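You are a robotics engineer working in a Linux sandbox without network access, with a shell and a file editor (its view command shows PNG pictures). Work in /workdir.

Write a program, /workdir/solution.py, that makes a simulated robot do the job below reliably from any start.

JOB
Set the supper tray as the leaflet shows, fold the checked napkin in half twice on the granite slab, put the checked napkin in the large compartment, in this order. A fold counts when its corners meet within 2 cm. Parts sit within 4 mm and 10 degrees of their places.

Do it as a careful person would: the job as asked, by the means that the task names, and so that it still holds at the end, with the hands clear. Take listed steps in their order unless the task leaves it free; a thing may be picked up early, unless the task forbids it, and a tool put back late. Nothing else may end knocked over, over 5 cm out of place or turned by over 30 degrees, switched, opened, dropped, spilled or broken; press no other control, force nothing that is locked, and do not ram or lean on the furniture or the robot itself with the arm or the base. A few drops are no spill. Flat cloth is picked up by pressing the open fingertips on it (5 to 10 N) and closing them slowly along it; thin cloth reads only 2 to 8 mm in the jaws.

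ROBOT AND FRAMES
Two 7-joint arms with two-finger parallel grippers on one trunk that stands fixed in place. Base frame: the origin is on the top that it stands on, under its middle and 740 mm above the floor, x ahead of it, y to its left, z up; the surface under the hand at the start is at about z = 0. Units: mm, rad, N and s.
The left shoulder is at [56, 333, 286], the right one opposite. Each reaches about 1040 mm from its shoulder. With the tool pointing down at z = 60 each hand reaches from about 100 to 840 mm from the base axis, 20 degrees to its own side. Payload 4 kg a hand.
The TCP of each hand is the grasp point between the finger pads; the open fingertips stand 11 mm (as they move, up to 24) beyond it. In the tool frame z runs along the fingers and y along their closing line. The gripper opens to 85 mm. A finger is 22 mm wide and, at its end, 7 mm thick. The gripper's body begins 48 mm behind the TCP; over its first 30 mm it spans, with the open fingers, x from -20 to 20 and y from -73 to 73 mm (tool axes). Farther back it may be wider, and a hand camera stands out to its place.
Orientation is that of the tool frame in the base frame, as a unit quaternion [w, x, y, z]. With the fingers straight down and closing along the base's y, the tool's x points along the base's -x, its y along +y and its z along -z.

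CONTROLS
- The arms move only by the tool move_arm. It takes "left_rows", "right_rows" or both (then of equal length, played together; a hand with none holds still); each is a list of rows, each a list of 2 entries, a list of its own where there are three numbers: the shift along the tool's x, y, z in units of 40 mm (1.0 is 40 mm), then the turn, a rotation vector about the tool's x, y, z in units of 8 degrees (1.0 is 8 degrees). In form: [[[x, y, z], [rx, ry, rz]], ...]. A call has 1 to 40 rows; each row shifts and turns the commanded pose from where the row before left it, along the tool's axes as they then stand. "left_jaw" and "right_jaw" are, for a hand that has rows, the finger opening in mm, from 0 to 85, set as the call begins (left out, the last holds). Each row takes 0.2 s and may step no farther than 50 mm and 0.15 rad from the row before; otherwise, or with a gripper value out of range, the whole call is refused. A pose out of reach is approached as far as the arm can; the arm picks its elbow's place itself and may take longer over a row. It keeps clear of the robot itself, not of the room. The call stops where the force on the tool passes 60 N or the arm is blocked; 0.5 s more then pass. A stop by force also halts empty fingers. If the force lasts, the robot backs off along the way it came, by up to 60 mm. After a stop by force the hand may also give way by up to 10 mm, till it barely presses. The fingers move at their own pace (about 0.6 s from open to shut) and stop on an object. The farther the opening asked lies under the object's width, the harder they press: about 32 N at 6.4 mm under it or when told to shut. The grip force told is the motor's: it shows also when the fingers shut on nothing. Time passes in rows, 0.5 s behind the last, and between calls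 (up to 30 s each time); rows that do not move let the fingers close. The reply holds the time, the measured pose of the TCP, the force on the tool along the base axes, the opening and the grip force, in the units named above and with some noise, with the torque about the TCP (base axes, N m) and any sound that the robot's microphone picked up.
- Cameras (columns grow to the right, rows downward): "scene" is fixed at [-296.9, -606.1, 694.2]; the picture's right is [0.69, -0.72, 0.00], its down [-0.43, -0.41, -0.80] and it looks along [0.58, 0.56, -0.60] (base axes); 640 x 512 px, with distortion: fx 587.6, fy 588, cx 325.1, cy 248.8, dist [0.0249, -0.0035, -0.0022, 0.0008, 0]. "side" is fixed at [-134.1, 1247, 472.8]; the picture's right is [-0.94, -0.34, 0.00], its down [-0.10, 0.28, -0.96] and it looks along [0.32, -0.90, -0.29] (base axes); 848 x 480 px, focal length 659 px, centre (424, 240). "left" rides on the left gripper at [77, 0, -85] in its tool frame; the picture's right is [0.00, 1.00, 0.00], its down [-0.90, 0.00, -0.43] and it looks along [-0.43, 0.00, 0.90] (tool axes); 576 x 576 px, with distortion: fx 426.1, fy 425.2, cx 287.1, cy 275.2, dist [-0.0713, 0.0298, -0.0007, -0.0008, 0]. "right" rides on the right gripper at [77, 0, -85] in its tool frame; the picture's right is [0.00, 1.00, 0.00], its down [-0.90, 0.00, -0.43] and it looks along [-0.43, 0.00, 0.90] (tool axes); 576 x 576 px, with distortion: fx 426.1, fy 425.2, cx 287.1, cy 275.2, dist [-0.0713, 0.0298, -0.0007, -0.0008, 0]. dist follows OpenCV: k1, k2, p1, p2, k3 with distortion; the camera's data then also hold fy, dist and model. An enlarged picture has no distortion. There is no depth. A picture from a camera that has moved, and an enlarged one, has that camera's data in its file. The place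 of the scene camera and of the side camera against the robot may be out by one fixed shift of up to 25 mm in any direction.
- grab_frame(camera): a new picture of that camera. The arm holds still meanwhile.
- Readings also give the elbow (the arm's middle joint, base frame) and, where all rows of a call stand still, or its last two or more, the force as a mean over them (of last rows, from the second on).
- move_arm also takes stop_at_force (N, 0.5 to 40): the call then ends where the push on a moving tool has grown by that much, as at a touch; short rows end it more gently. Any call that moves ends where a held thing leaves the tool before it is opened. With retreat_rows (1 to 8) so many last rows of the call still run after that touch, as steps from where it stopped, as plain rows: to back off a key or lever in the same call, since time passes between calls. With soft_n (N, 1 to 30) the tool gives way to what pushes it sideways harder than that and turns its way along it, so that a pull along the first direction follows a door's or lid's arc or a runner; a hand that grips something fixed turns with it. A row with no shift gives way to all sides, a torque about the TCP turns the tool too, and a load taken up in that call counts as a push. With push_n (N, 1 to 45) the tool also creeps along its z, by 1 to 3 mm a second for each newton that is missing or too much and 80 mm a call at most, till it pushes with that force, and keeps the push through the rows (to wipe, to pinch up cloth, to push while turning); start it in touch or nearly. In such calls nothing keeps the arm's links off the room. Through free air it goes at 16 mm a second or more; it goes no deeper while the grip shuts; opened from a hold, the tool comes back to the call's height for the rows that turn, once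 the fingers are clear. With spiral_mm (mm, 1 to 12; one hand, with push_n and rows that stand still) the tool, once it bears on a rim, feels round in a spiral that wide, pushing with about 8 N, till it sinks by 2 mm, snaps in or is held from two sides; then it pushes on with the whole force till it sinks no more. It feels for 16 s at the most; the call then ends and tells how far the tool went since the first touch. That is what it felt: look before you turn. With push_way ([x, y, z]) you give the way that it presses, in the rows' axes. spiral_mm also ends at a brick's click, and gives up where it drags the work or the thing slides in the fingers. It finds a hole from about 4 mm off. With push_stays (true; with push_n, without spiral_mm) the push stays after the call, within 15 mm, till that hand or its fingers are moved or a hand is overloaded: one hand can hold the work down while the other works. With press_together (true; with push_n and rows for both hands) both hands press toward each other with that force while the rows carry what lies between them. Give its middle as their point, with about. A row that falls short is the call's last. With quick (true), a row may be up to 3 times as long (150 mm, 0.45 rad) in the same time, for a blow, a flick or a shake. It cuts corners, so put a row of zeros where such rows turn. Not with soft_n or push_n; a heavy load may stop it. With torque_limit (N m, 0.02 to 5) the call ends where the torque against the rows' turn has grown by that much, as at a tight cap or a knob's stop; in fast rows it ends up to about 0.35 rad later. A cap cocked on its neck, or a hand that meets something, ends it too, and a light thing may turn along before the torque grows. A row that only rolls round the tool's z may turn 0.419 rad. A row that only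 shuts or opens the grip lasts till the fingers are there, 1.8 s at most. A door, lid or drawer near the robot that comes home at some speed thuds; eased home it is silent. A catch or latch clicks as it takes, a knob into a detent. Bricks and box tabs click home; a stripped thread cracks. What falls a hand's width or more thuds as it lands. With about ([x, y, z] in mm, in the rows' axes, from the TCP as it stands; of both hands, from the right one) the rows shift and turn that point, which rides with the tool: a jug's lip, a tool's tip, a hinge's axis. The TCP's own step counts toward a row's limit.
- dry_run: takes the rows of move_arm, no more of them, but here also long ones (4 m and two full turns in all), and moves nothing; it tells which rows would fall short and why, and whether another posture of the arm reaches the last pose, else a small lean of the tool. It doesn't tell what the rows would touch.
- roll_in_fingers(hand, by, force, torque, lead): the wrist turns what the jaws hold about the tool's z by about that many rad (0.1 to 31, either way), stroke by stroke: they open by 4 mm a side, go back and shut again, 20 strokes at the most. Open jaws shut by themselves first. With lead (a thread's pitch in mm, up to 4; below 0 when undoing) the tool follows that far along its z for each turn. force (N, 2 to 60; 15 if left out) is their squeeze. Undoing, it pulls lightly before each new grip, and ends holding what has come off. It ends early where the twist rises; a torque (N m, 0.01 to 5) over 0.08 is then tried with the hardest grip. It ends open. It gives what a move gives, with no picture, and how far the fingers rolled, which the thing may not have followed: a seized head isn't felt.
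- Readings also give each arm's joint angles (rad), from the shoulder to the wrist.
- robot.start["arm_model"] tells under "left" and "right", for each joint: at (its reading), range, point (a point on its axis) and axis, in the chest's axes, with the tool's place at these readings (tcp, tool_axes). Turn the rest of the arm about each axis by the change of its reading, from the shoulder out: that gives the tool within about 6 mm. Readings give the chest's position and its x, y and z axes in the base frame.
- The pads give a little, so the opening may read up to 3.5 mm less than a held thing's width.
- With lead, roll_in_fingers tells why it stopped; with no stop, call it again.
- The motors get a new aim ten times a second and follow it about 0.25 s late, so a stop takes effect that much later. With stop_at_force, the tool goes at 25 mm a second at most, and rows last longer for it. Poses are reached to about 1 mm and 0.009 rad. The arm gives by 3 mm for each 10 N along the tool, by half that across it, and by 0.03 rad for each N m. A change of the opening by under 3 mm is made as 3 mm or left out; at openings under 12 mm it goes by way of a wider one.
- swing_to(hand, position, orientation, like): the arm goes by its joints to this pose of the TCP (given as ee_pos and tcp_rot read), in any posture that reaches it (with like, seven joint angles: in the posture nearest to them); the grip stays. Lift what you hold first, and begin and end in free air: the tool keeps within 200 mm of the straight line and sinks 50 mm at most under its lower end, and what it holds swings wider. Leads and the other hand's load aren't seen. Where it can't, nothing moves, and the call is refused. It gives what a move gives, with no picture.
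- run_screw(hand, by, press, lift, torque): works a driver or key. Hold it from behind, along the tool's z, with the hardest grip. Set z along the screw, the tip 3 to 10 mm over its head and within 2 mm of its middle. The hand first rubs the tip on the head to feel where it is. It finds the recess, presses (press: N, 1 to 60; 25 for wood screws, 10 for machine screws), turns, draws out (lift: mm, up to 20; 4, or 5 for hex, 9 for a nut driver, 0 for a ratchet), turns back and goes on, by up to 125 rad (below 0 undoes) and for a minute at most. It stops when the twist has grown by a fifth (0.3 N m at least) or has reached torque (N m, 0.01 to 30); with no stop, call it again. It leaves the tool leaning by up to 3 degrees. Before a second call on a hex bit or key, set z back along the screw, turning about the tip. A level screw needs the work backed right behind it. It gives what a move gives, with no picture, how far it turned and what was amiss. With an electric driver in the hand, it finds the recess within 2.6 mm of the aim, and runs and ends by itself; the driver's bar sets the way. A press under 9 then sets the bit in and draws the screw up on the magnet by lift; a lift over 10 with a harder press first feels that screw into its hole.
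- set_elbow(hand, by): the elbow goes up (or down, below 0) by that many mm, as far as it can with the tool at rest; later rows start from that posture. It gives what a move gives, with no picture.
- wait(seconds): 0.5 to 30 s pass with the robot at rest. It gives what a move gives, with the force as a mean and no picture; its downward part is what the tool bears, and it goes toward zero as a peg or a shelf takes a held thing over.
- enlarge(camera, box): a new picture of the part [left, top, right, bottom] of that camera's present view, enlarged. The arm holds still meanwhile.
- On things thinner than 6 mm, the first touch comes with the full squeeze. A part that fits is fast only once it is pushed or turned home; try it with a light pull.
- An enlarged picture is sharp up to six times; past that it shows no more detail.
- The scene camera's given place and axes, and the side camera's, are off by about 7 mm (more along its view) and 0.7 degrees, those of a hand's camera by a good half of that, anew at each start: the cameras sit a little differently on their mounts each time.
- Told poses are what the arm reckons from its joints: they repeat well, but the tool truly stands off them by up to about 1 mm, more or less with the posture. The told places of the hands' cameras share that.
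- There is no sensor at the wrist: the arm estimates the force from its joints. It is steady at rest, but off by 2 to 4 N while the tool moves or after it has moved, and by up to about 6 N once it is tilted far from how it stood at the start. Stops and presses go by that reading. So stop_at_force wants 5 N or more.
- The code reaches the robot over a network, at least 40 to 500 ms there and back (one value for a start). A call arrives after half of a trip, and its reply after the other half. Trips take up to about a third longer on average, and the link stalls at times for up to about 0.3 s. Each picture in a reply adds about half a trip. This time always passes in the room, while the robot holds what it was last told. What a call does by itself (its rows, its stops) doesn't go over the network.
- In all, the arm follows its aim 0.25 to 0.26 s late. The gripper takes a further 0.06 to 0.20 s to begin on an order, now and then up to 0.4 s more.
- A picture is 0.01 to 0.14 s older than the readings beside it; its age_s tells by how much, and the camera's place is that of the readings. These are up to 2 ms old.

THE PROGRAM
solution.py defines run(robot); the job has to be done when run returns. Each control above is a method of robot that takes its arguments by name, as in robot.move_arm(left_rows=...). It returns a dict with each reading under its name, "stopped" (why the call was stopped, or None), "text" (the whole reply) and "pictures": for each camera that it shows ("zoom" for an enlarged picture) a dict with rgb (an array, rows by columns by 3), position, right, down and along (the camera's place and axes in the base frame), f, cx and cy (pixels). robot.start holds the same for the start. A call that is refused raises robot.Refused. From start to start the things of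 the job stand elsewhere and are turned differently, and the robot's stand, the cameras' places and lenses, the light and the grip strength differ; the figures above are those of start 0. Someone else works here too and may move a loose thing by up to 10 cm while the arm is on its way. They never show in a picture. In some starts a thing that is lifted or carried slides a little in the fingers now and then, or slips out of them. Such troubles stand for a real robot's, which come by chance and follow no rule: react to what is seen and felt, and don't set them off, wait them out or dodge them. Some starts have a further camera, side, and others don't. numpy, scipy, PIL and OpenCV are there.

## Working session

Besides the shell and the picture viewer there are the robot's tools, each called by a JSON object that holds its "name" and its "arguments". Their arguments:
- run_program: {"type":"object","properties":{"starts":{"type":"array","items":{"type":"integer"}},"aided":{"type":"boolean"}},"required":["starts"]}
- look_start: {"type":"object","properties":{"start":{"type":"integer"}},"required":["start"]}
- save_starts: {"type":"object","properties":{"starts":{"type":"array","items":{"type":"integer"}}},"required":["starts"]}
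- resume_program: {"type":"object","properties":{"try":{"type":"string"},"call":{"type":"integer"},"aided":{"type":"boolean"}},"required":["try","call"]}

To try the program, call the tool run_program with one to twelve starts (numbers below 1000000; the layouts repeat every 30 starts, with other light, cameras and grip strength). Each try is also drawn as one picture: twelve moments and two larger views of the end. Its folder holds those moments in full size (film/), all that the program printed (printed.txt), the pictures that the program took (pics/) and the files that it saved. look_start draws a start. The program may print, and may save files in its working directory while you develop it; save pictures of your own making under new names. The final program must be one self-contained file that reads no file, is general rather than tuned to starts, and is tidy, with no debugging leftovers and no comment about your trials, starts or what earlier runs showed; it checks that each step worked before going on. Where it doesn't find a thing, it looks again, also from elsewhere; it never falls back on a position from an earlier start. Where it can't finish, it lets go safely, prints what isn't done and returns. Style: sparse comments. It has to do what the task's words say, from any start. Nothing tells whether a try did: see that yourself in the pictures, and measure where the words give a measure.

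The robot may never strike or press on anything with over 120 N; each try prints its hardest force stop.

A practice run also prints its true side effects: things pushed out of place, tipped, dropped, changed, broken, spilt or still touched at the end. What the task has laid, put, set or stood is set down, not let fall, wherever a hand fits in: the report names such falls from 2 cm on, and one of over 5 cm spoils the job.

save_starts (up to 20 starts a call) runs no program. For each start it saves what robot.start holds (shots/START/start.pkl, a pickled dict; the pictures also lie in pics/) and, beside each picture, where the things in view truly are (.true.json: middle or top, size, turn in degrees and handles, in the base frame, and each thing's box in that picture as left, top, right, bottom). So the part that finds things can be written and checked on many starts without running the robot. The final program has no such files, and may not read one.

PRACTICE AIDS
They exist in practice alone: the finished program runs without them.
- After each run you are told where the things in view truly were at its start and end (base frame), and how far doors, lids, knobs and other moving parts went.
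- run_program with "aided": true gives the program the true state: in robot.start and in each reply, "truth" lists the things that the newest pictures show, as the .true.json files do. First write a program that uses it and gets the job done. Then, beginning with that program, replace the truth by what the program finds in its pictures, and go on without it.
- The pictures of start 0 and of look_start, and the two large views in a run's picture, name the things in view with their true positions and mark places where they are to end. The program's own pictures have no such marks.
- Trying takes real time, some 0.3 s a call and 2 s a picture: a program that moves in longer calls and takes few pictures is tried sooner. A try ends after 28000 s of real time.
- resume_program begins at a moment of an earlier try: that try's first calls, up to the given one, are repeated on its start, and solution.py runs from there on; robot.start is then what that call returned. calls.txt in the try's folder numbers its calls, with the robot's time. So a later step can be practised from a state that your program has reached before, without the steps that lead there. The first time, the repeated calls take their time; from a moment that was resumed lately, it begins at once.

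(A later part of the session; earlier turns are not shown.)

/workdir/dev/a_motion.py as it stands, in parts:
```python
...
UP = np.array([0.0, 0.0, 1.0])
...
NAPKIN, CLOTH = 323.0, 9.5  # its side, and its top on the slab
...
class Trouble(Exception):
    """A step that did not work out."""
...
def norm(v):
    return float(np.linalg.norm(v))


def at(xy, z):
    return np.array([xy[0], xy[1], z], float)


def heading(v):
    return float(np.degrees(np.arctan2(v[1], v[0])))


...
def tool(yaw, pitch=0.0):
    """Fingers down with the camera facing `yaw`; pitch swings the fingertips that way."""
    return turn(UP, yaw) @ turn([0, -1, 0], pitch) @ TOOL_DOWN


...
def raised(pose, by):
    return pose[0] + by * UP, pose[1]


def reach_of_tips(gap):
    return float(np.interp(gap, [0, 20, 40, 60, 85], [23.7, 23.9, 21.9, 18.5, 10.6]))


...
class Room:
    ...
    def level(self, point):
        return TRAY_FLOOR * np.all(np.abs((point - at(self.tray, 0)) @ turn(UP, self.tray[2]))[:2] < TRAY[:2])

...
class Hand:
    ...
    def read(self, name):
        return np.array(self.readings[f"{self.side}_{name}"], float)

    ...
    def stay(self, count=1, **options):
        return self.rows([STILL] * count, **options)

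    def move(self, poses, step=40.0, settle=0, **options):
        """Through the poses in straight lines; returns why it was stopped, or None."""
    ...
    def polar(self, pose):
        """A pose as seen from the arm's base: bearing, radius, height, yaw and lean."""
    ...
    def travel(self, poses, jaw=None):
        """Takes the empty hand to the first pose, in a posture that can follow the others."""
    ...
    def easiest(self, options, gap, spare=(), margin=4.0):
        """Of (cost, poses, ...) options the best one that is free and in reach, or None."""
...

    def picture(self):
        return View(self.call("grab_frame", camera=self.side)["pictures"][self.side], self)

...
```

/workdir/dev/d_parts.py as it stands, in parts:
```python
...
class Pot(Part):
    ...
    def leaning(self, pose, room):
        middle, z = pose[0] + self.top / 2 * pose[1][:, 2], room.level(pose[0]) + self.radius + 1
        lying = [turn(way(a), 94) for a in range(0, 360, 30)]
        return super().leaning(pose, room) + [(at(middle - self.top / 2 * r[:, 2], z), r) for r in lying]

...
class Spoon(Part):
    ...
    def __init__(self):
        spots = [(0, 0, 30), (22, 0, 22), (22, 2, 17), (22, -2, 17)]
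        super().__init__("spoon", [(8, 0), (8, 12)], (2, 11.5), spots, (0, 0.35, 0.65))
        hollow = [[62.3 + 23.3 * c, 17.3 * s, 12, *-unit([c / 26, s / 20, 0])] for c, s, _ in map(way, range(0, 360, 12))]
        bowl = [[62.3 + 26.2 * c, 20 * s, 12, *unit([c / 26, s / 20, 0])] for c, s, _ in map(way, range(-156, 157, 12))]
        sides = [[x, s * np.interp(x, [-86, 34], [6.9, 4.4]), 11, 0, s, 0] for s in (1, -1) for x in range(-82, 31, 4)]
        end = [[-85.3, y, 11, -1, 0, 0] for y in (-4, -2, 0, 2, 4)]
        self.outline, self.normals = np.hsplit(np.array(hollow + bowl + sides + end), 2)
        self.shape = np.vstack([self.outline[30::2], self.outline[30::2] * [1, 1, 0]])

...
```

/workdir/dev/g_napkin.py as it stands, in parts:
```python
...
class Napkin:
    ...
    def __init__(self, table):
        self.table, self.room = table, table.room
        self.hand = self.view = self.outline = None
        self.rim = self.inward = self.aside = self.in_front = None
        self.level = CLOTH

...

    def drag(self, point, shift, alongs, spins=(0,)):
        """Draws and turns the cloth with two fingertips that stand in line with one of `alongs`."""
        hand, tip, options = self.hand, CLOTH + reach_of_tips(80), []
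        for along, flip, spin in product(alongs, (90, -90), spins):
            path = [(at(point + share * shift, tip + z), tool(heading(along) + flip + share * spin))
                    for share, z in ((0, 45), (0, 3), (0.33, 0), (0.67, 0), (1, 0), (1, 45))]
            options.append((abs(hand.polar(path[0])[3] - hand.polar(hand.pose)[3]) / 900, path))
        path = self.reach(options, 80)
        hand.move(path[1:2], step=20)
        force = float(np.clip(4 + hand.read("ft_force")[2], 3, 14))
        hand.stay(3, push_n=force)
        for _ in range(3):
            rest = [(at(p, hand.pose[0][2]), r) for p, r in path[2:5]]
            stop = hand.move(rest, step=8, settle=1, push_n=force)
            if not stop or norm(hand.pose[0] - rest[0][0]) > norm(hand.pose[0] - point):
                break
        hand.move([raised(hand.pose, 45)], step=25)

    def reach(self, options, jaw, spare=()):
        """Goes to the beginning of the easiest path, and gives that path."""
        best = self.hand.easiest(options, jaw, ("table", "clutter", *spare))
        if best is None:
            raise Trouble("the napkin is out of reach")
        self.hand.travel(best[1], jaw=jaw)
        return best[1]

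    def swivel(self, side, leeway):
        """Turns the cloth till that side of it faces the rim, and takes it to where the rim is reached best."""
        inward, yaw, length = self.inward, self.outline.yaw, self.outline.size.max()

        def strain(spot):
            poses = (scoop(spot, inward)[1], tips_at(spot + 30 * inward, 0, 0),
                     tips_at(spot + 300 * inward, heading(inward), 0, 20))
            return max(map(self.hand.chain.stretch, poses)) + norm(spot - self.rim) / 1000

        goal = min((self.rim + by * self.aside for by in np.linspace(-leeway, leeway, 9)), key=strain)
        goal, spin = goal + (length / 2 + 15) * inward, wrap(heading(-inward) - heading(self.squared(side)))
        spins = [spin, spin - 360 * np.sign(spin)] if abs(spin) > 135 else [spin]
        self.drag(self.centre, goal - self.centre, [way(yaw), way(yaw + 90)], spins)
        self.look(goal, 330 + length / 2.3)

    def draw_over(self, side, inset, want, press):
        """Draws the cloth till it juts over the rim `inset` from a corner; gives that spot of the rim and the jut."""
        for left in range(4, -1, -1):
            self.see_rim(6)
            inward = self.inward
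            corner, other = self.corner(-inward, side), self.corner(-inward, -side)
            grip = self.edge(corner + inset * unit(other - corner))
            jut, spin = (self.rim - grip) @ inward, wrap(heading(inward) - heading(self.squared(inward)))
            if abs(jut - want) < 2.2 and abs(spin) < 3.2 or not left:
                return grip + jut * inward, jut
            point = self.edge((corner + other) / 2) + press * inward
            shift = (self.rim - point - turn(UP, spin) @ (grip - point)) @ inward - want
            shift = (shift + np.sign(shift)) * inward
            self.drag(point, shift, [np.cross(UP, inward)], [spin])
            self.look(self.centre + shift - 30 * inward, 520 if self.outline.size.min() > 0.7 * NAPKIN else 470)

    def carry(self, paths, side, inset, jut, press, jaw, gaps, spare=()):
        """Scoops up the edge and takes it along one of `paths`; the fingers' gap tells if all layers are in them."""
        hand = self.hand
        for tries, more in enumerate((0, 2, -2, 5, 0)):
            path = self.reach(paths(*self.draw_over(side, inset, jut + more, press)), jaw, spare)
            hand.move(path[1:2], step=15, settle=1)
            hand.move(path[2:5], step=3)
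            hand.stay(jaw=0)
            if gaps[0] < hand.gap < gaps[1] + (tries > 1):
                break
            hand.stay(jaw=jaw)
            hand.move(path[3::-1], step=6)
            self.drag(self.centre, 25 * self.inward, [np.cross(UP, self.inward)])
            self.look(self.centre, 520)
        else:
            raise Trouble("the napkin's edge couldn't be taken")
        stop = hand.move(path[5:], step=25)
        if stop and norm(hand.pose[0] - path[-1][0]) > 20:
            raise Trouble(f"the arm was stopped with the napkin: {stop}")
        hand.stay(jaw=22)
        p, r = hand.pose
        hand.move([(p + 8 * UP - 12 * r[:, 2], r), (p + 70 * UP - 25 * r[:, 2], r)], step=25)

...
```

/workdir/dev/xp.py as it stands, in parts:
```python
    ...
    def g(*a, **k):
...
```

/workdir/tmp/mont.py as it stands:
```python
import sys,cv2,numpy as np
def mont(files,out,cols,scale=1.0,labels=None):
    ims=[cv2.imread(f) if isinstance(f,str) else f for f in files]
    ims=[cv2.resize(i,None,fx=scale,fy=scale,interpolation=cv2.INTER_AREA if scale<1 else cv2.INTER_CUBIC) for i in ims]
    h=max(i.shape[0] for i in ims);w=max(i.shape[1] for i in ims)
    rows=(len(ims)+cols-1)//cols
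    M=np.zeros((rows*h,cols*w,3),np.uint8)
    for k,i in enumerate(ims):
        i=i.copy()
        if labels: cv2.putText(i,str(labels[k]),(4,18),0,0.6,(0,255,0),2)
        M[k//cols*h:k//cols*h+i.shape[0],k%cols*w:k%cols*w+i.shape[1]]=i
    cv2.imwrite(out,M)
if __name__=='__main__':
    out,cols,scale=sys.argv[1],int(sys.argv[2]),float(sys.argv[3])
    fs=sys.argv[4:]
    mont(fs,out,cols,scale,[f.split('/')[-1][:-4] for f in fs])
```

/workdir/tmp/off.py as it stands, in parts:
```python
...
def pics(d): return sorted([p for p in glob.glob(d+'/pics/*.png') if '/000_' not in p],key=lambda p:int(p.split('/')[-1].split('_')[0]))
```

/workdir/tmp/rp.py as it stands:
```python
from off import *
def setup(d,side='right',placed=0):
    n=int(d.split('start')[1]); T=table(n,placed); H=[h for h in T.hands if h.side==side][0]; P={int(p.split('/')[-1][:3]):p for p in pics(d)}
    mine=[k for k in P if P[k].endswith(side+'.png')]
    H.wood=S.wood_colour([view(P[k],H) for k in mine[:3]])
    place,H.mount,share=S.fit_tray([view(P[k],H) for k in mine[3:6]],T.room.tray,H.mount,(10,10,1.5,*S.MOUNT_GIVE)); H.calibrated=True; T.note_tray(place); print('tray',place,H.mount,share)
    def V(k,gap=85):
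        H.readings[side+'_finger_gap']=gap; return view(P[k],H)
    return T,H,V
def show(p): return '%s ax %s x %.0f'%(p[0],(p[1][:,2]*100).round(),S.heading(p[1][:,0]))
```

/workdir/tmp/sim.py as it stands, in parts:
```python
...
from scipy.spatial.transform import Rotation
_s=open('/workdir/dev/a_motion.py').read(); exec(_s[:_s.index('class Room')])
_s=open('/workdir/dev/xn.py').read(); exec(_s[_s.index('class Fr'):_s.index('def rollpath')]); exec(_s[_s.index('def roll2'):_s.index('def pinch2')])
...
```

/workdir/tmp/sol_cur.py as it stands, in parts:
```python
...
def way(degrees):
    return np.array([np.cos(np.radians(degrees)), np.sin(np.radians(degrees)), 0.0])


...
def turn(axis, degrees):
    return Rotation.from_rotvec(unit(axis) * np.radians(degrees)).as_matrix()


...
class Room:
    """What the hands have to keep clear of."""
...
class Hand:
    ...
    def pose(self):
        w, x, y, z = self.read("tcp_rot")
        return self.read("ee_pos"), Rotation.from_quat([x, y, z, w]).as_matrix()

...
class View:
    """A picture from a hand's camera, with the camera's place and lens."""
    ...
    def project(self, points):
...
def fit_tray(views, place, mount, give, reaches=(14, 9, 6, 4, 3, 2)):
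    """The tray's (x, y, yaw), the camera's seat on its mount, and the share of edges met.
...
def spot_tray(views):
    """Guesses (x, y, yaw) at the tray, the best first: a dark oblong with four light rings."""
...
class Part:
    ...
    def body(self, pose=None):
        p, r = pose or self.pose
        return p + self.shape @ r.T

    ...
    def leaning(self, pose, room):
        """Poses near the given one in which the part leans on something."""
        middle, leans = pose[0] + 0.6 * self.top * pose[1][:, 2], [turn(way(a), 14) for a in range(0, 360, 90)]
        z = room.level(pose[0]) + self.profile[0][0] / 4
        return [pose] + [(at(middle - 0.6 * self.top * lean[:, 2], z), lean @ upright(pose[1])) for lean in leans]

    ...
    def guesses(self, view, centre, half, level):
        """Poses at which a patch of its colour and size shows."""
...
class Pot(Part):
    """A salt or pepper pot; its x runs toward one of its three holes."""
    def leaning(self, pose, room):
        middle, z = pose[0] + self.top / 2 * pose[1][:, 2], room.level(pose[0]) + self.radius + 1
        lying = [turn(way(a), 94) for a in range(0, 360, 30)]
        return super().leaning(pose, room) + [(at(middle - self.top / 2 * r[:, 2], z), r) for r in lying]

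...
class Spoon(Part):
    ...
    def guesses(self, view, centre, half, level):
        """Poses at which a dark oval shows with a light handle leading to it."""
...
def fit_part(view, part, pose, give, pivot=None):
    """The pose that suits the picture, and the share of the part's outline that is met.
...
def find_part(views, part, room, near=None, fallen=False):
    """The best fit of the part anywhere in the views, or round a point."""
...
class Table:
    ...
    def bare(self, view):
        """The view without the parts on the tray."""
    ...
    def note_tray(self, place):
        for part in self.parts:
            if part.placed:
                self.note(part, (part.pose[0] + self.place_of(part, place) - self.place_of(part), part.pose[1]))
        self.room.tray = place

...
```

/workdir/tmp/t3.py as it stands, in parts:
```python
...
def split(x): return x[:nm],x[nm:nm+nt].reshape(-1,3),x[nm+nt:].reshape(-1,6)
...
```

View /workdir/tmp/m1.png

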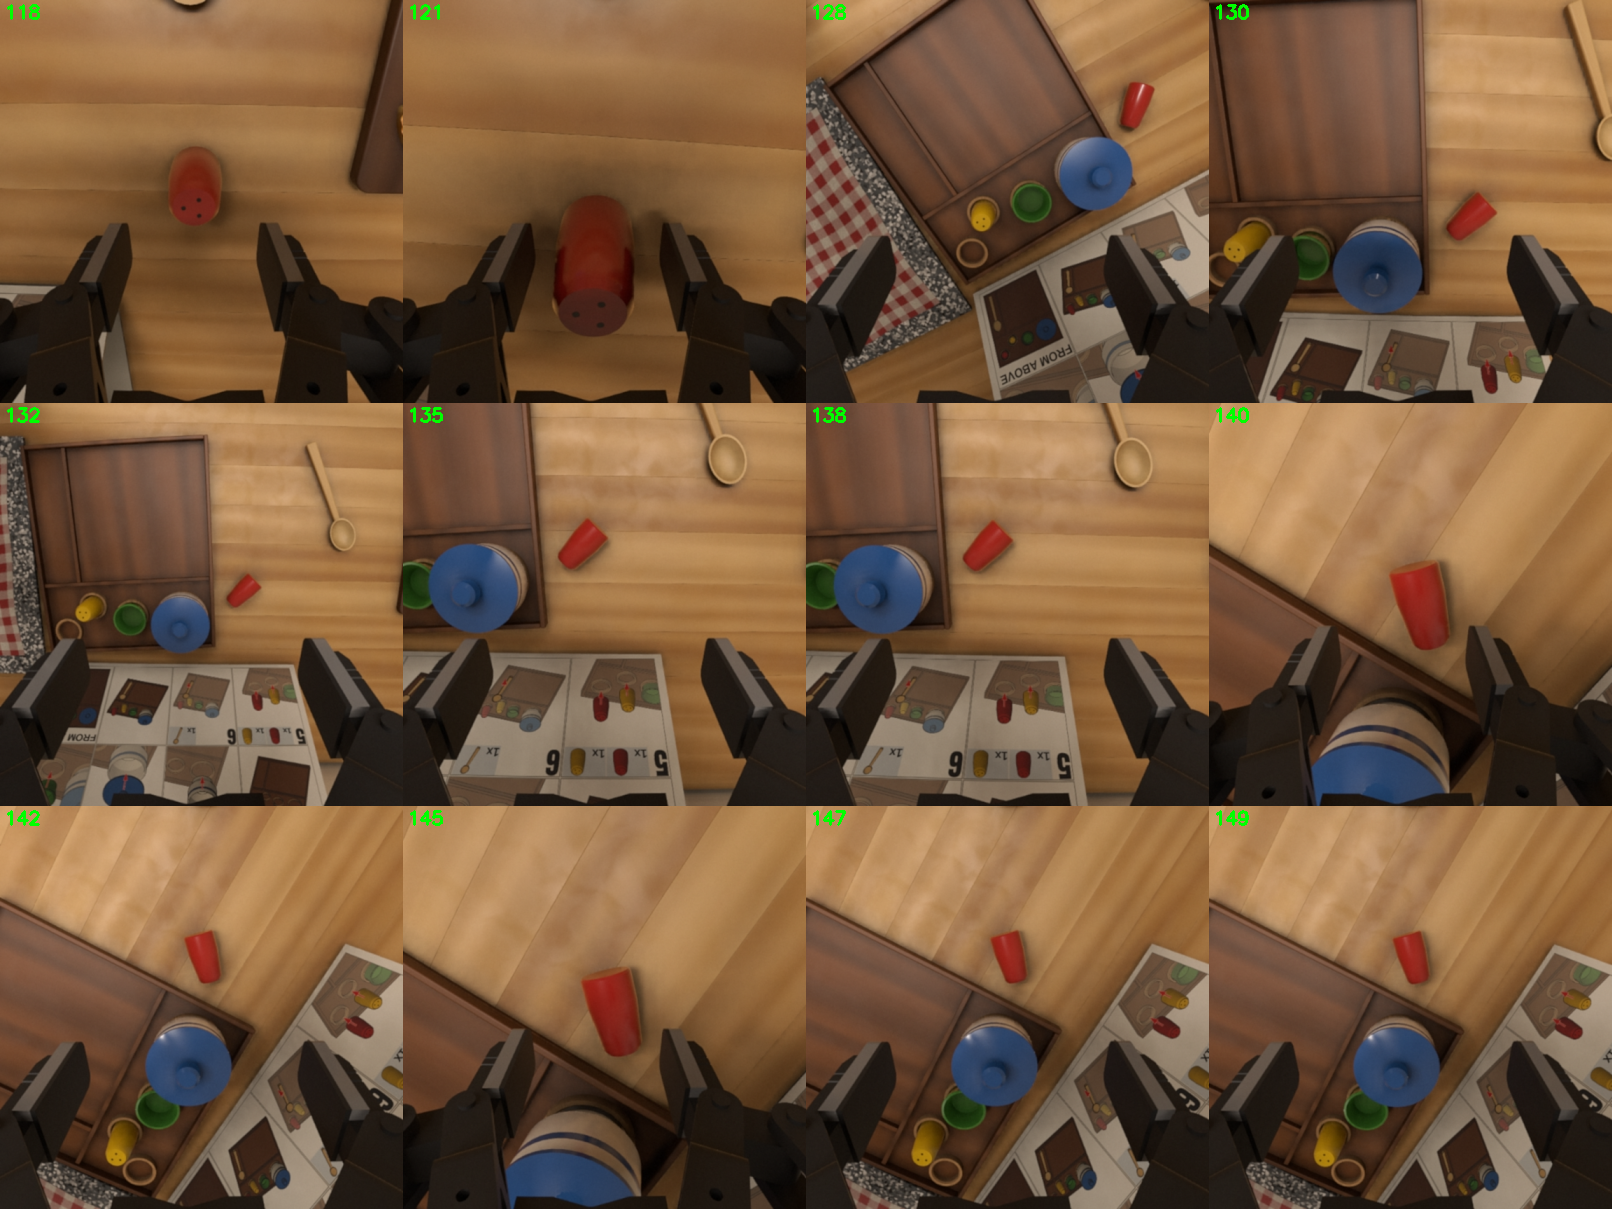

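```bash
cd /workdir/tmp; cat > v2.py <<'E'
from rp import *
import time
T,H,V=setup('/workdir/runs/052_start100103',placed=4)
part=T.parts[4]; room=T.room
t=time.time(); v=T.bare(V(128)); g=S.spot_tray([v]); print(np.array(g), time.time()-t)
for x in g[:3]: print(S.fit_tray([v],x,H.mount,(10,10,2))[::2])
place=S.fit_tray([v],g[0],H.mount,(10,10,2))[0]; T.note_tray(place)
for k,gap in ((128,85),(130,85),(132,85),(135,85),(140,54),(142,85),(145,54),(147,85),(149,85)):
    v=V(k,gap); print(k)
    for p,r in part.guesses(v,np.array([420,15,0.]),210,0):
        fits=[S.fit_part(v,part,g,(4,4,3,7,7,8) if g[1][2,2]>.5 else (5,5,0,0,0,10)) for g in part.leaning((p,r),room)]
        print('  guess',p, 'upright %.2f'%S.fit_part(v,part,(p,r),(5,5,0,0,0,3))[1])
        for f in sorted(fits,key=lambda f:-f[1])[:4]: print('     %.2f'%f[1],show(f[0]))
E
python v2.py
```

```text
tray [ 357.3 -151.4   -0.7] [ 2.5  1.7  0.3 -0.2  0.2  0. ] 0.9838022165387894
[[ 355. -180.    4.]
 [ 358. -174.    0.]
 [ 361. -183.    8.]
 [ 646. -186.  160.]
 [ 592. -360.  -12.]
 [ 361. -165.   -4.]] 3.2736802101135254
(array([ 354.5, -177.9,    2.3]), 0.7967213114754098)
(array([ 354.5, -177.8,    2.3]), 0.8)
(array([ 354.4, -177.9,    2.4]), 0.8065573770491803)
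128
  guess [420.   3.   0.] upright 0.23
     0.74 [429.    4.5   4.7] ax [-52.  14.  84.] x 1
     0.70 [398.8  29.7  17.6] ax [ 76. -65.  -7.] x 56
     0.69 [400.1  31.1  17.6] ax [ 69. -72.  -7.] x 46
     0.57 [423.9  12.8   4. ] ax [ -2. -48.  88.] x -11
130
  guess [411.  12.   0.] upright 0.30
     0.68 [400.6  31.2  17.6] ax [ 67. -73.  -7.] x 45
     0.63 [413.   23.7   4. ] ax [ -1. -44.  90.] x -8
     0.60 [398.9  29.9  17.6] ax [ 75. -66.  -7.] x 56
     0.52 [440.8  -3.2  17.6] ax [-80.  60.  -7.] x 60
  guess [414.   9.   0.] upright 0.29
     0.67 [400.6  31.1  17.6] ax [ 68. -73.  -7.] x 45
     0.64 [413.4  23.6   4. ] ax [ -3. -43.  90.] x -6
     0.61 [398.9  29.9  17.6] ax [ 75. -66.  -7.] x 56
     0.52 [422.2  13.5   4.3] ax [-43.   1.  90.] x 8
  guess [417.   6.   0.] upright 0.30
     0.69 [400.7  31.1  17.6] ax [ 68. -73.  -7.] x 45
     0.64 [413.6  23.4   4. ] ax [ -3. -43.  90.] x -6
     0.61 [399.   29.8  17.6] ax [ 75. -66.  -7.] x 56
     0.52 [440.8  -3.2  17.6] ax [-80.  60.  -7.] x 60
132
  guess [414.  12.   0.] upright 0.31
     0.72 [401.4  31.4  17.6] ax [ 67. -74.  -7.] x 45
     0.68 [412.3  23.2   3.8] ax [ 17. -47.  86.] x 14
     0.65 [399.5  29.9  17.6] ax [ 75. -66.  -7.] x 55
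     0.61 [441.6  -3.5  17.6] ax [-80.  60.  -7.] x 60
  guess [417.   9.   0.] upright 0.29
     0.74 [401.4  31.3  17.6] ax [ 67. -74.  -7.] x 45
     0.70 [413.2  22.8   2.8] ax [ 13. -45.  88.] x -0
     0.65 [399.6  29.8  17.6] ax [ 75. -66.  -7.] x 55
     0.61 [441.7  -3.5  17.6] ax [-80.  60.  -7.] x 60
  guess [609.  39.   0.] upright 0.21
     0.39 [617.7  31.8   3.4] ax [-35.   1.  94.] x -1
     0.34 [598.8  35.1   2.5] ax [ 8. -8. 99.] x -0
     0.32 [606.4  35.4  -1.6] ax [ -6.  -7. 100.] x 1
     0.31 [609.4  25.2   3.2] ax [-18.  15.  97.] x 3
135
  guess [414.  18.   0.] upright 0.45
     0.62 [410.5  19.3  -0.9] ax [ 19. -16.  97.] x -2
     0.62 [400.   31.3  17.6] ax [ 68. -73.  -7.] x 46
     0.61 [410.1  19.9   3.4] ax [ 21. -19.  96.] x -5
     0.61 [409.8  20.3   2.5] ax [ 24. -22.  94.] x -6
  guess [609.  30.   0.] upright 0.23
     0.39 [605.9  23.2  -0.6] ax [-7.  9. 99.] x 1
     0.39 [605.5  22.9   2.6] ax [-11.  10.  99.] x 3
     0.32 [584.   15.9  17.6] ax [44. 89. -7.] x -29
     0.31 [627.7  23.9  17.6] ax [-99.  10.  -7.] x 91
140
  guess [414.  21.   0.] upright 0.30
     0.83 [399.9  32.1  17.6] ax [ 70. -71.  -7.] x 47
     0.82 [398.9  31.3  17.6] ax [ 73. -68.  -7.] x 54
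     0.61 [418.1  10.9   2.6] ax [-20.  38.  90.] x 9
     0.58 [440.1  -0.1  17.6] ax [-83.  55.  -7.] x 63
  guess [417.  18.   0.] upright 0.32
     0.83 [399.8  32.   17.6] ax [ 70. -71.  -7.] x 47
     0.82 [398.9  31.3  17.6] ax [ 73. -68.  -7.] x 54
     0.57 [440.1  -0.1  17.6] ax [-83.  55.  -7.] x 63
     0.56 [433.3  -7.1  17.6] ax [-61.  79.  -7.] x 40
142
  guess [414.  18.   0.] upright 0.44
     0.64 [399.2  30.6  17.6] ax [ 74. -67.  -7.] x 55
     0.62 [411.1  20.2  -1.2] ax [ 19. -18.  97.] x -4
     0.62 [400.5  32.   17.6] ax [ 68. -73.  -7.] x 46
     0.61 [410.5  20.9   3.7] ax [ 21. -21.  95.] x 9
  guess [417.  15.   0.] upright 0.44
     0.65 [399.2  30.6  17.6] ax [ 74. -67.  -7.] x 55
     0.63 [411.2  20.1  -1.1] ax [ 19. -18.  96.] x 5
     0.61 [410.4  21.1   3. ] ax [ 22. -22.  95.] x -2
     0.60 [400.5  32.   17.6] ax [ 68. -73.  -7.] x 46
  guess [609.  33.   0.] upright 0.23
     0.37 [605.9  24.2   2.7] ax [-10.  10.  99.] x 1
     0.35 [606.4  24.5  -0.3] ax [-7.  9. 99.] x 2
     0.32 [606.3  63.8  17.6] ax [-16. -99.  -7.] x -9
     0.32 [584.6  17.3  17.6] ax [45. 89. -7.] x -29
145
  guess [414.  21.   0.] upright 0.30
     0.86 [399.9  32.2  17.6] ax [ 70. -71.  -7.] x 47
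     0.82 [399.2  31.5  17.6] ax [ 73. -68.  -7.] x 54
     0.57 [408.7  19.6  -2.3] ax [14.  6. 99.] x -3
     0.56 [440.4  -0.1  17.6] ax [-83.  55.  -7.] x 63
  guess [417.  18.   0.] upright 0.27
     0.85 [400.   32.2  17.6] ax [ 70. -71.  -7.] x 47
     0.82 [399.2  31.5  17.6] ax [ 73. -68.  -7.] x 54
     0.56 [440.4  -0.1  17.6] ax [-83.  55.  -7.] x 63
     0.56 [433.4  -7.   17.6] ax [-61.  79.  -7.] x 40
147
  guess [414.  18.   0.] upright 0.44
     0.64 [399.2  30.8  17.6] ax [ 74. -67.  -7.] x 55
     0.62 [400.4  32.1  17.6] ax [ 69. -72.  -7.] x 46
     0.59 [411.   20.3  -1.1] ax [ 14. -13.  98.] x 7
     0.59 [410.3  21.3   3.7] ax [ 22. -21.  95.] x 9
  guess [417.  15.   0.] upright 0.44
     0.65 [411.1  20.2  -1.5] ax [ 16. -15.  98.] x -4
     0.64 [399.2  30.8  17.6] ax [ 74. -67.  -7.] x 55
     0.62 [400.5  32.1  17.6] ax [ 69. -72.  -7.] x 46
     0.61 [410.4  20.7   3.6] ax [ 22. -20.  96.] x -5
  guess [420.  12.   0.] upright 0.39
     0.65 [411.3  20.   -1.5] ax [ 16. -15.  98.] x 6
     0.64 [410.5  21.1   2.9] ax [ 22. -22.  95.] x -2
     0.64 [399.3  30.8  17.6] ax [ 74. -67.  -7.] x 55
     0.62 [400.5  32.1  17.6] ax [ 69. -72.  -7.] x 46
149
  guess [414.  18.   0.] upright 0.44
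     0.62 [400.4  32.1  17.6] ax [ 68. -73.  -7.] x 46
     0.62 [399.1  30.7  17.6] ax [ 74. -67.  -7.] x 55
     0.61 [410.   21.4   2.5] ax [ 25. -24.  94.] x -6
     0.60 [411.1  20.   -1.5] ax [ 13. -12.  98.] x 1
  guess [417.  15.   0.] upright 0.44
     0.66 [410.4  20.8   3.5] ax [ 25. -23.  94.] x -7
     0.65 [411.1  20.   -1.8] ax [ 17. -15.  97.] x -3
     0.63 [410.4  20.9   3.6] ax [ 22. -21.  95.] x 9
     0.62 [400.5  32.1  17.6] ax [ 68. -73.  -7.] x 46
  guess [420.  12.   0.] upright 0.44
     0.65 [410.5  20.9   2.9] ax [ 23. -22.  95.] x -2
     0.64 [411.   20.   -0.9] ax [ 19. -16.  97.] x -2
     0.63 [399.2  30.7  17.6] ax [ 74. -67.  -7.] x 55
     0.62 [410.4  20.4   3.6] ax [ 25. -21.  94.] x -5
```

```bash
cd /workdir/tmp; cat > v3.py <<'E'
from rp import *
from mont import mont
T,H,V=setup('/workdir/runs/052_start100103',placed=4)
part=T.parts[4]; room=T.room
ims=[];lb=[]
r=S.turn(S.way(-45.4+90),94); pose=(np.array([399.9,32.2,17.6]),r); print(show(pose))
for k,gap in ((128,85),(130,85),(135,85),(140,54),(142,85),(145,54)):
    v=V(k,gap)
    for give in ((5,5,0,0,0,10),(5,5,5,8,8,10)):
        f,s=S.fit_part(v,part,pose,give); print(k,show(f),round(s,2))
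        px=v.project(part.body(f)); c=px.mean(axis=0); h=1.4*np.abs(px-c).max(); z=150/h
        M=np.array([[z,0,150-z*c[0]],[0,z,150-z*c[1]]]); im=cv2.warpAffine(v.rgb[...,::-1],M,(300,300),flags=cv2.INTER_CUBIC)
        hull=cv2.convexHull(((px*z+M[:,2])*16).astype(np.int32)); cv2.polylines(im,[hull],True,(0,255,0),1,cv2.LINE_AA,4)
        ims.append(im); lb.append('%d %.2f'%(k,s))
mont(ims,'/workdir/tmp/m1.png',4,1,lb)
E
python v3.py
```

```text
tray [ 357.3 -151.4   -0.7] [ 2.5  1.7  0.3 -0.2  0.2  0. ] 0.9838022165387894
[399.9  32.2  17.6] ax [ 70. -71.  -7.] x 49
128 [398.9  29.9  17.6] ax [ 75. -65.  -7.] x 53 0.71
128 [400.5  32.6  13.5] ax [ 72. -69.  -9.] x 50 0.97
130 [400.7  30.9  17.6] ax [ 68. -73.  -7.] x 47 0.75
130 [402.1  31.7  10. ] ax [ 71. -70.  -5.] x 49 1.0
135 [400.   31.3  17.6] ax [ 69. -73.  -7.] x 47 0.6
135 [400.   29.6   9.4] ax [ 72. -70.   0.] x 46 1.0
140 [399.8  32.   17.6] ax [ 70. -71.  -7.] x 49 0.78
140 [400.1  30.9  16.6] ax [ 71. -69. -12.] x 53 1.0
142 [400.4  31.9  17.6] ax [ 69. -72.  -7.] x 48 0.63
142 [400.3  30.5  11. ] ax [ 72. -70.   1.] x 45 0.99
145 [399.8  32.   17.6] ax [ 71. -71.  -7.] x 49 0.85
145 [400.4  30.9  16.7] ax [ 70. -70. -14.] x 54 0.99
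```

View /workdir/tmp/m1.png

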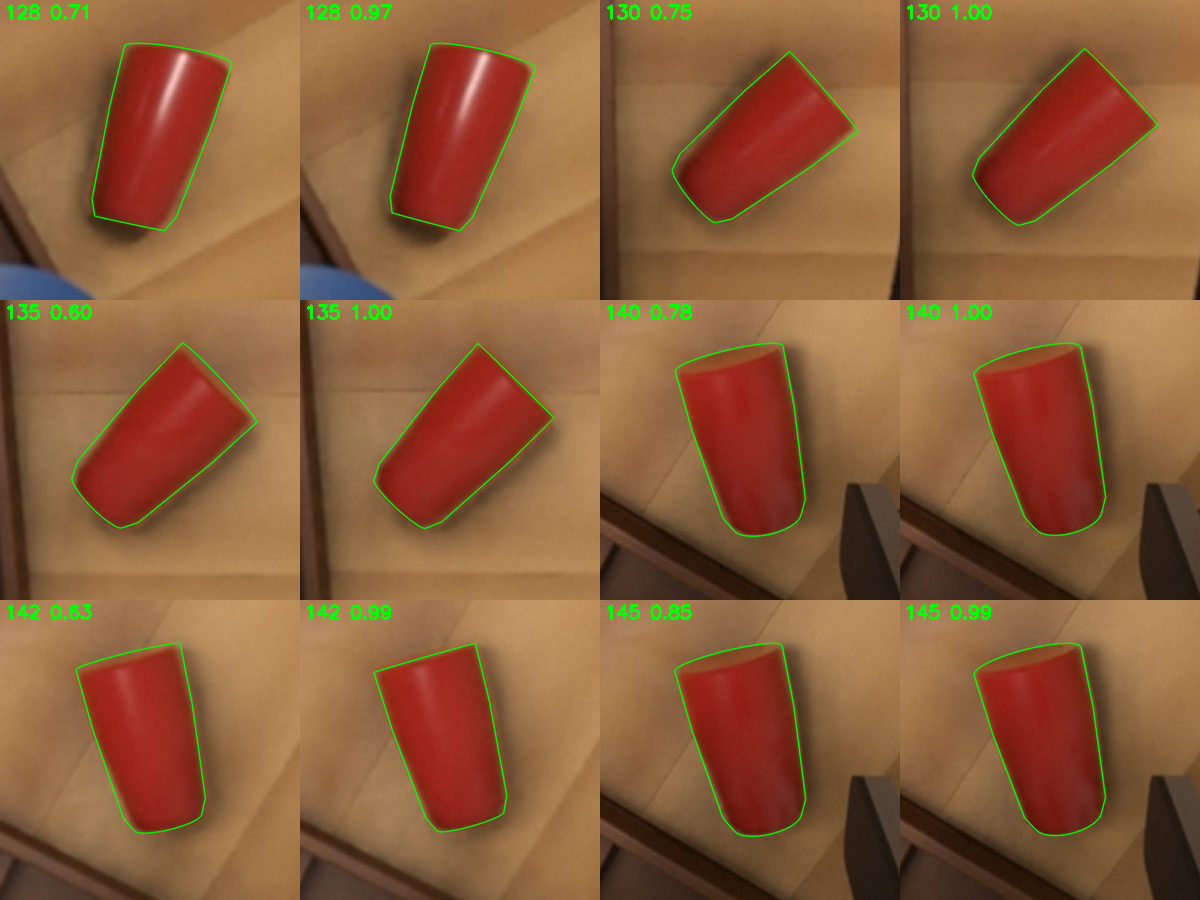

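```bash
cd /workdir/tmp; cat > v4.py <<'E'
from rp import *
T,H,V=setup('/workdir/runs/052_start100103',placed=4)
room=T.room
r=S.turn(S.way(-45.4+90),94); 
VV={k:V(k,gap) for k,gap in ((128,85),(130,85),(135,85),(140,54),(142,85),(145,54),(113,85),(115,85),(118,54),(121,54),(95,85),(97,54),(106,85))}
for prof in ([(16.6, 0), (16.1, 19), (13.6, 49), (11.3, 54)],[(16.5, 1.2), (16.0, 19), (13.5, 49), (11.3, 54)],[(16.3, 1.3), (15.9, 19), (13.4, 49), (11.2, 53.8)],[(16.3, 1.8), (15.9, 19), (13.4, 49), (11.2, 54)]):
  for z,tilt in ((17.6,94),(16.6,93),(16.3,92)):
    part=S.Pot('pepper',prof,(15,32),[(0,0,54)],(1, -1.1, 0), (0.5, 9, -9, 9)); pose=(np.array([399.9,32.2,z]),S.turn(S.way(-45.4+90),tilt))
    print(prof[0],z,tilt,['%.2f'%S.fit_part(VV[k],part,pose,(4,4,0,0,0,3))[1] for k in (128,130,135,140,142,145)])
  p0=T.parts[4].pose
  out=[]
  for k in (113,115,118):
    f,s=S.find_part([VV[k]],part,S.Room.__new__(S.Room) if 0 else room,None) if 0 else S.fit_part(VV[k],part,p0,(6,6,0,0,0,3)); out.append('%s %.2f'%(f[0][:2],s))
  salt=S.Pot('salt',prof,(15,32),[(0,0,54)],(0.5, 0.5, -1), (-0.25, 0.25, 0.5, 9))
  f,s=S.fit_part(VV[113],salt,T.parts[3].pose,(4,4,0,0,0,3)); out.append('salt %s %.2f'%((f[0]-T.parts[3].pose[0])[:2],s))
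  print('   upright',p0[0],out)
E
python v4.py
```

```text
tray [ 357.3 -151.4   -0.7] [ 2.5  1.7  0.3 -0.2  0.2  0. ] 0.9838022165387894
(16.6, 0) 17.6 94 ['0.72', '0.75', '0.60', '0.78', '0.64', '0.83']
(16.6, 0) 16.6 93 ['0.70', '0.76', '0.64', '0.85', '0.63', '0.91']
(16.6, 0) 16.3 92 ['0.68', '0.78', '0.63', '0.83', '0.66', '0.88']
   upright [450. 173.   0.] ['[450. 173.] 0.00', '[448.2 175.7] 0.70', '[447.6 174.3] 1.00', 'salt [0.4 1.6] 0.71']
(16.5, 1.2) 17.6 94 ['0.81', '0.82', '0.77', '0.97', '0.89', '0.96']
(16.5, 1.2) 16.6 93 ['0.93', '0.83', '0.88', '0.97', '0.94', '0.96']
(16.5, 1.2) 16.3 92 ['0.84', '0.84', '0.87', '0.97', '0.92', '0.97']
   upright [450. 173.   0.] ['[450. 173.] 0.00', '[448.5 175.7] 1.00', '[447.4 174.3] 1.00', 'salt [2.1 0.4] 0.93']
(16.3, 1.3) 17.6 94 ['0.84', '0.86', '0.93', '0.99', '1.00', '0.96']
(16.3, 1.3) 16.6 93 ['0.88', '0.88', '0.97', '0.93', '1.00', '0.96']
(16.3, 1.3) 16.3 92 ['0.97', '0.88', '0.94', '0.91', '1.00', '0.96']
   upright [450. 173.   0.] ['[450. 173.] 0.00', '[448.8 175.7] 1.00', '[447.4 174.3] 1.00', 'salt [1.9 0.6] 0.92']
(16.3, 1.8) 17.6 94 ['0.88', '0.89', '0.99', '0.95', '1.00', '0.96']
(16.3, 1.8) 16.6 93 ['0.90', '0.95', '1.00', '0.87', '1.00', '0.81']
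(16.3, 1.8) 16.3 92 ['0.94', '0.98', '0.99', '0.87', '1.00', '0.87']
   upright [450. 173.   0.] ['[450. 173.] 0.00', '[448.8 175.7] 1.00', '[447.3 174.3] 1.00', 'salt [1.9 0.6] 0.94']
```

```bash
cd /workdir/tmp; ls ../runs/052_start100110/pics | grep png | tail -40 | tr '\n' ' '; cat ../runs/052_start100110/printed.txt; cat > v1.py <<'E'
from rp import *
from mont import mont
d='/workdir/runs/052_start100110'
P=pics(d)[-26:-10]
mont([cv2.imread(p) for p in P],'/workdir/tmp/m1.png',4,0.6,[p.split('/')[-1] for p in P])
E
python v1.py
```

```text
079_left.png 083_left.png 086_left.png 090_left.png 097_left.png 099_left.png 104_left.png 107_left.png 111_left.png 117_left.png 120_left.png 125_left.png 128_left.png 133_left.png 142_left.png 144_left.png 149_left.png 152_left.png 162_left.png 165_left.png 170_left.png 172_left.png 178_left.png 184_right.png 186_right.png 188_right.png 190_right.png 199_left.png 205_right.png 214_left.png 216_left.png 221_left.png 223_left.png 229_left.png 234_right.png 235_right.png 244_left.png 250_right.png 259_left.png 263_left.png Stopped: the spoon doesn't sit in its place. Not done: set the spoon, check the tray, fold the napkin, fold it again, put it in the large compartment
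```

View /workdir/tmp/m1.png

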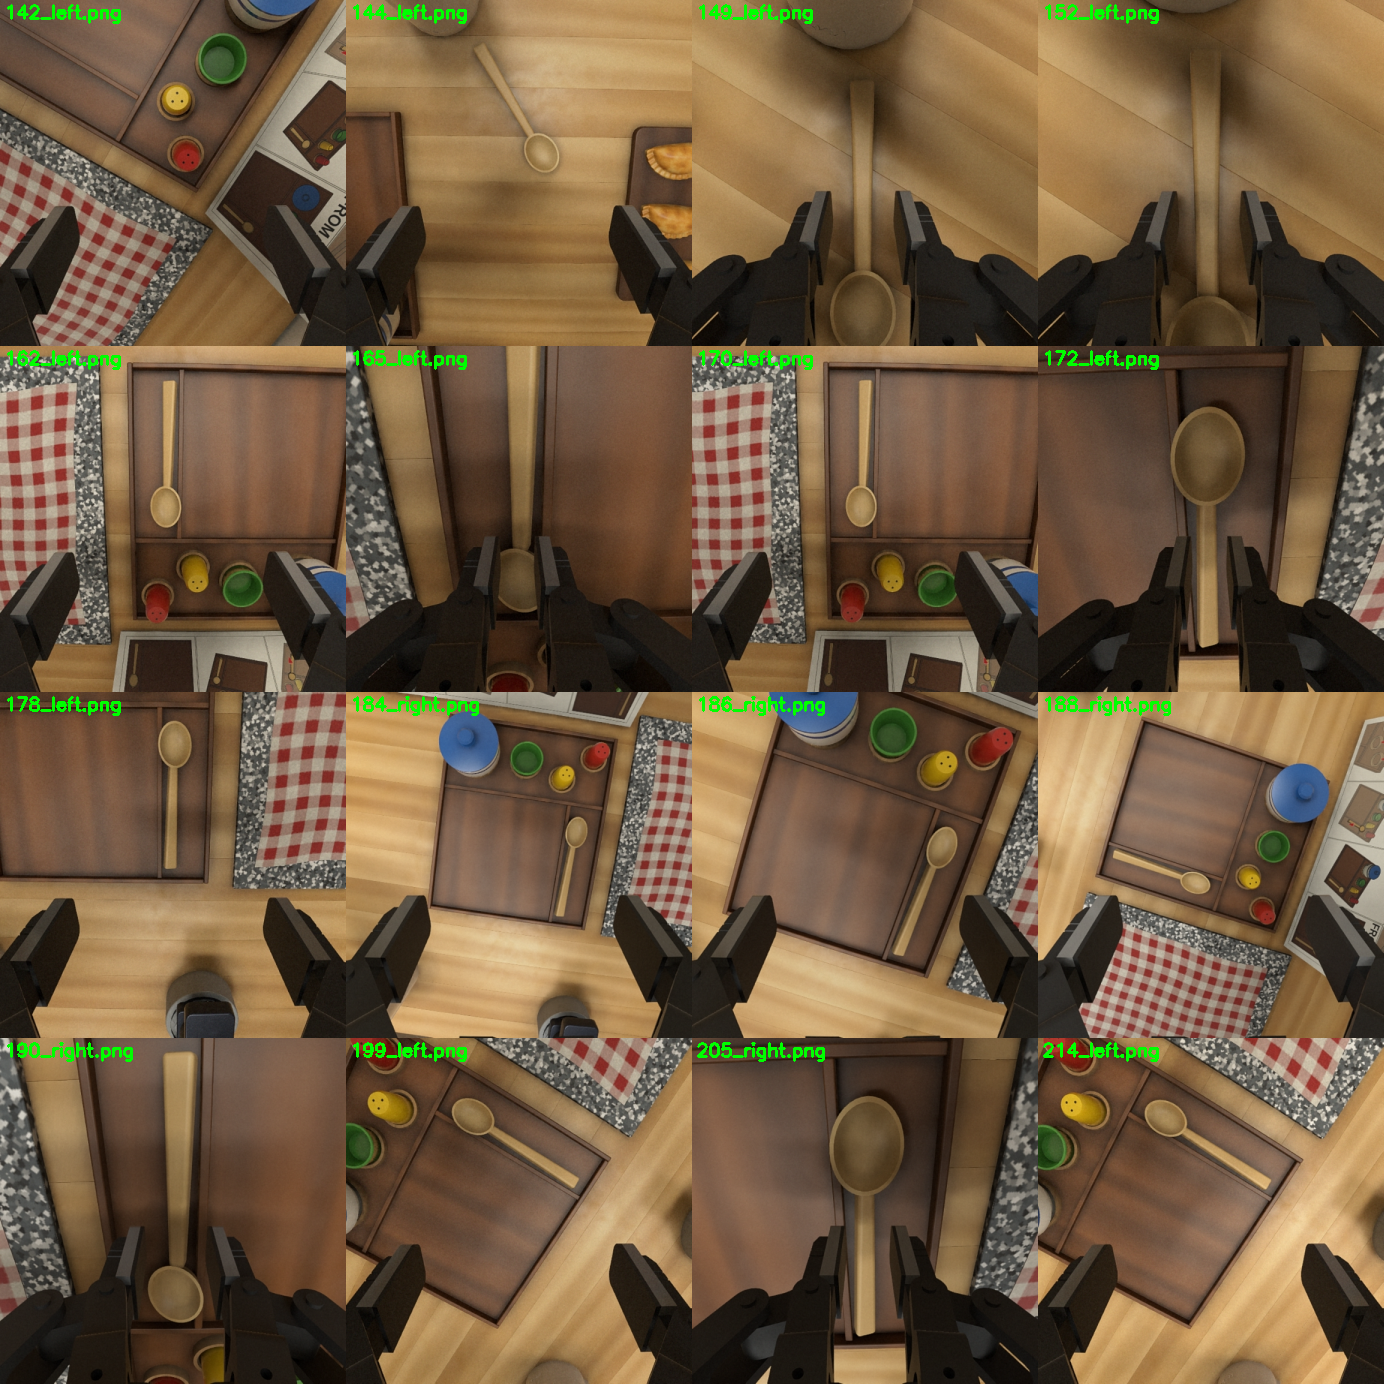

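```bash
cd /workdir; mkdir -p old/v61; cp dev/[a-h]_*.py old/v61/; python - <<'E'
import re
def sub(f,a,b,n=1):
    s=open('dev/'+f).read(); assert s.count(a)>=1,(f,a); open('dev/'+f,'w').write(s.replace(a,b) if n==0 else s.replace(a,b,n))
# pot profile
sub('d_parts.py','[(16.6, 0), (16.1, 19), (13.6, 49), (11.3, 54)]','[(16.4, 1.4), (15.9, 19), (13.4, 49), (11.2, 54)]')
sub('d_parts.py','room.level(pose[0]) + self.radius + 1\n        lying = [turn(way(a), 94)','room.level(pose[0]) + self.radius + 0.5\n        lying = [turn(way(a), 93)')
sub('d_parts.py','        spots = [(0, 0, 30), (22, 0, 22), (22, 2, 17), (22, -2, 17)]\n        super().__init__("spoon", [(8, 0), (8, 12)], (2, 11.5), spots, (0, 0.35, 0.65))',
 '        spots = [(0, 0, 30), (22, 0, 22), (-30, 0, 30)]\n        super().__init__("spoon", [(8, 0), (8, 12)], (2, 11.5), spots, (0, 0.35, 0.65))')
# drag and reach become the hand's
sub('a_motion.py','''    def picture(self):
        return View(''','''    def reach(self, options, jaw, spare=()):
        """Goes to the beginning of the easiest path, and gives that path."""
        best = self.easiest(options, jaw, ("table", "clutter", *spare))
        if best is None:
            raise Trouble("the arm can't reach there")
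        self.travel(best[1], jaw=jaw)
        return best[1]

    def drag(self, point, shift, alongs, spins=(0,), jaw=80, spare=()):
        """Draws and turns a flat thing with two fingertips on its top, in line with one of `alongs`."""
        options = []
        for along, flip, spin in product(alongs, (90, -90), spins):
            path = [(point + share * shift + (reach_of_tips(jaw) + z) * UP, tool(heading(along) + flip + share * spin))
                    for share, z in ((0, 45), (0, 3), (0.33, 0), (0.67, 0), (1, 0), (1, 45))]
            options.append((abs(self.polar(path[0])[3] - self.polar(self.pose)[3]) / 900, path))
        path = self.reach(options, jaw, spare)
        self.move(path[1:2], step=20)
        force = float(np.clip(4 + self.read("ft_force")[2], 3, 14))
        self.stay(3, push_n=force)
        for _ in range(3):
            rest = [(at(p, self.pose[0][2]), r) for p, r in path[2:5]]
            stop = self.move(rest, step=8, settle=1, push_n=force)
            if not stop or norm(self.pose[0] - rest[0][0]) > norm(self.pose[0] - at(point, 0)):
                break
        self.move([raised(self.pose, 45)], step=25)

    def picture(self):
        return View(''')
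s=open('dev/g_napkin.py').read()
a=s.index('    def drag(self'); b=s.index('    def swivel(')
s=s[:a]+s[b:]
s=s.replace('self.drag(self.centre, goal','self.hand.drag(at(self.centre, CLOTH), goal').replace('self.drag(point, shift','self.hand.drag(at(point, CLOTH), shift').replace('self.drag(self.centre, 25','hand.drag(at(self.centre, CLOTH), 25').replace('self.reach(','hand.reach(')
open('dev/g_napkin.py','w').write(s)
E
grep -n "drag\|reach(" dev/g_napkin.py; grep -n "drag" tmp/tr.sh tmp/chk.sh dev/w0.py; cat tmp/tr.sh tmp/chk.sh
```

```text
89:        self.hand.drag(at(self.centre, CLOTH), goal - self.centre, [way(yaw), way(yaw + 90)], spins)
105:            self.hand.drag(at(point, CLOTH), shift, [np.cross(UP, inward)], [spin])
112:            path = hand.reach(paths(*self.draw_over(side, inset, jut + more, press)), jaw, spare)
120:            hand.drag(at(self.centre, CLOTH), 25 * self.inward, [np.cross(UP, self.inward)])
python /workdir/tmp/tr.py $1 | sed 's/{jut:\([0-9.]*\),true:/\1/g; s/{off://; s/yaw://; s/stopped stopped in row . (right hand):the held thing left th /!/g'
#!/bin/bash
cd /workdir; for s in "$@"; do ( python tmp/mock.py $s >/dev/null 2>tmp/err_$s.txt; echo "$s $(grep -h -E 'LOC (trouble|facing)' tmp/mk_start$s/log.txt | cut -c5- | sed "s,\[.*t11,,;s,t11,," | tr '\n' ' ') $(tail -1 tmp/err_$s.txt)"; rm -rf tmp/mk_start$s tmp/err_$s.txt ) & while [ $(jobs -r | wc -l) -ge 2 ]; do sleep 0.2; done; done; wait
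```

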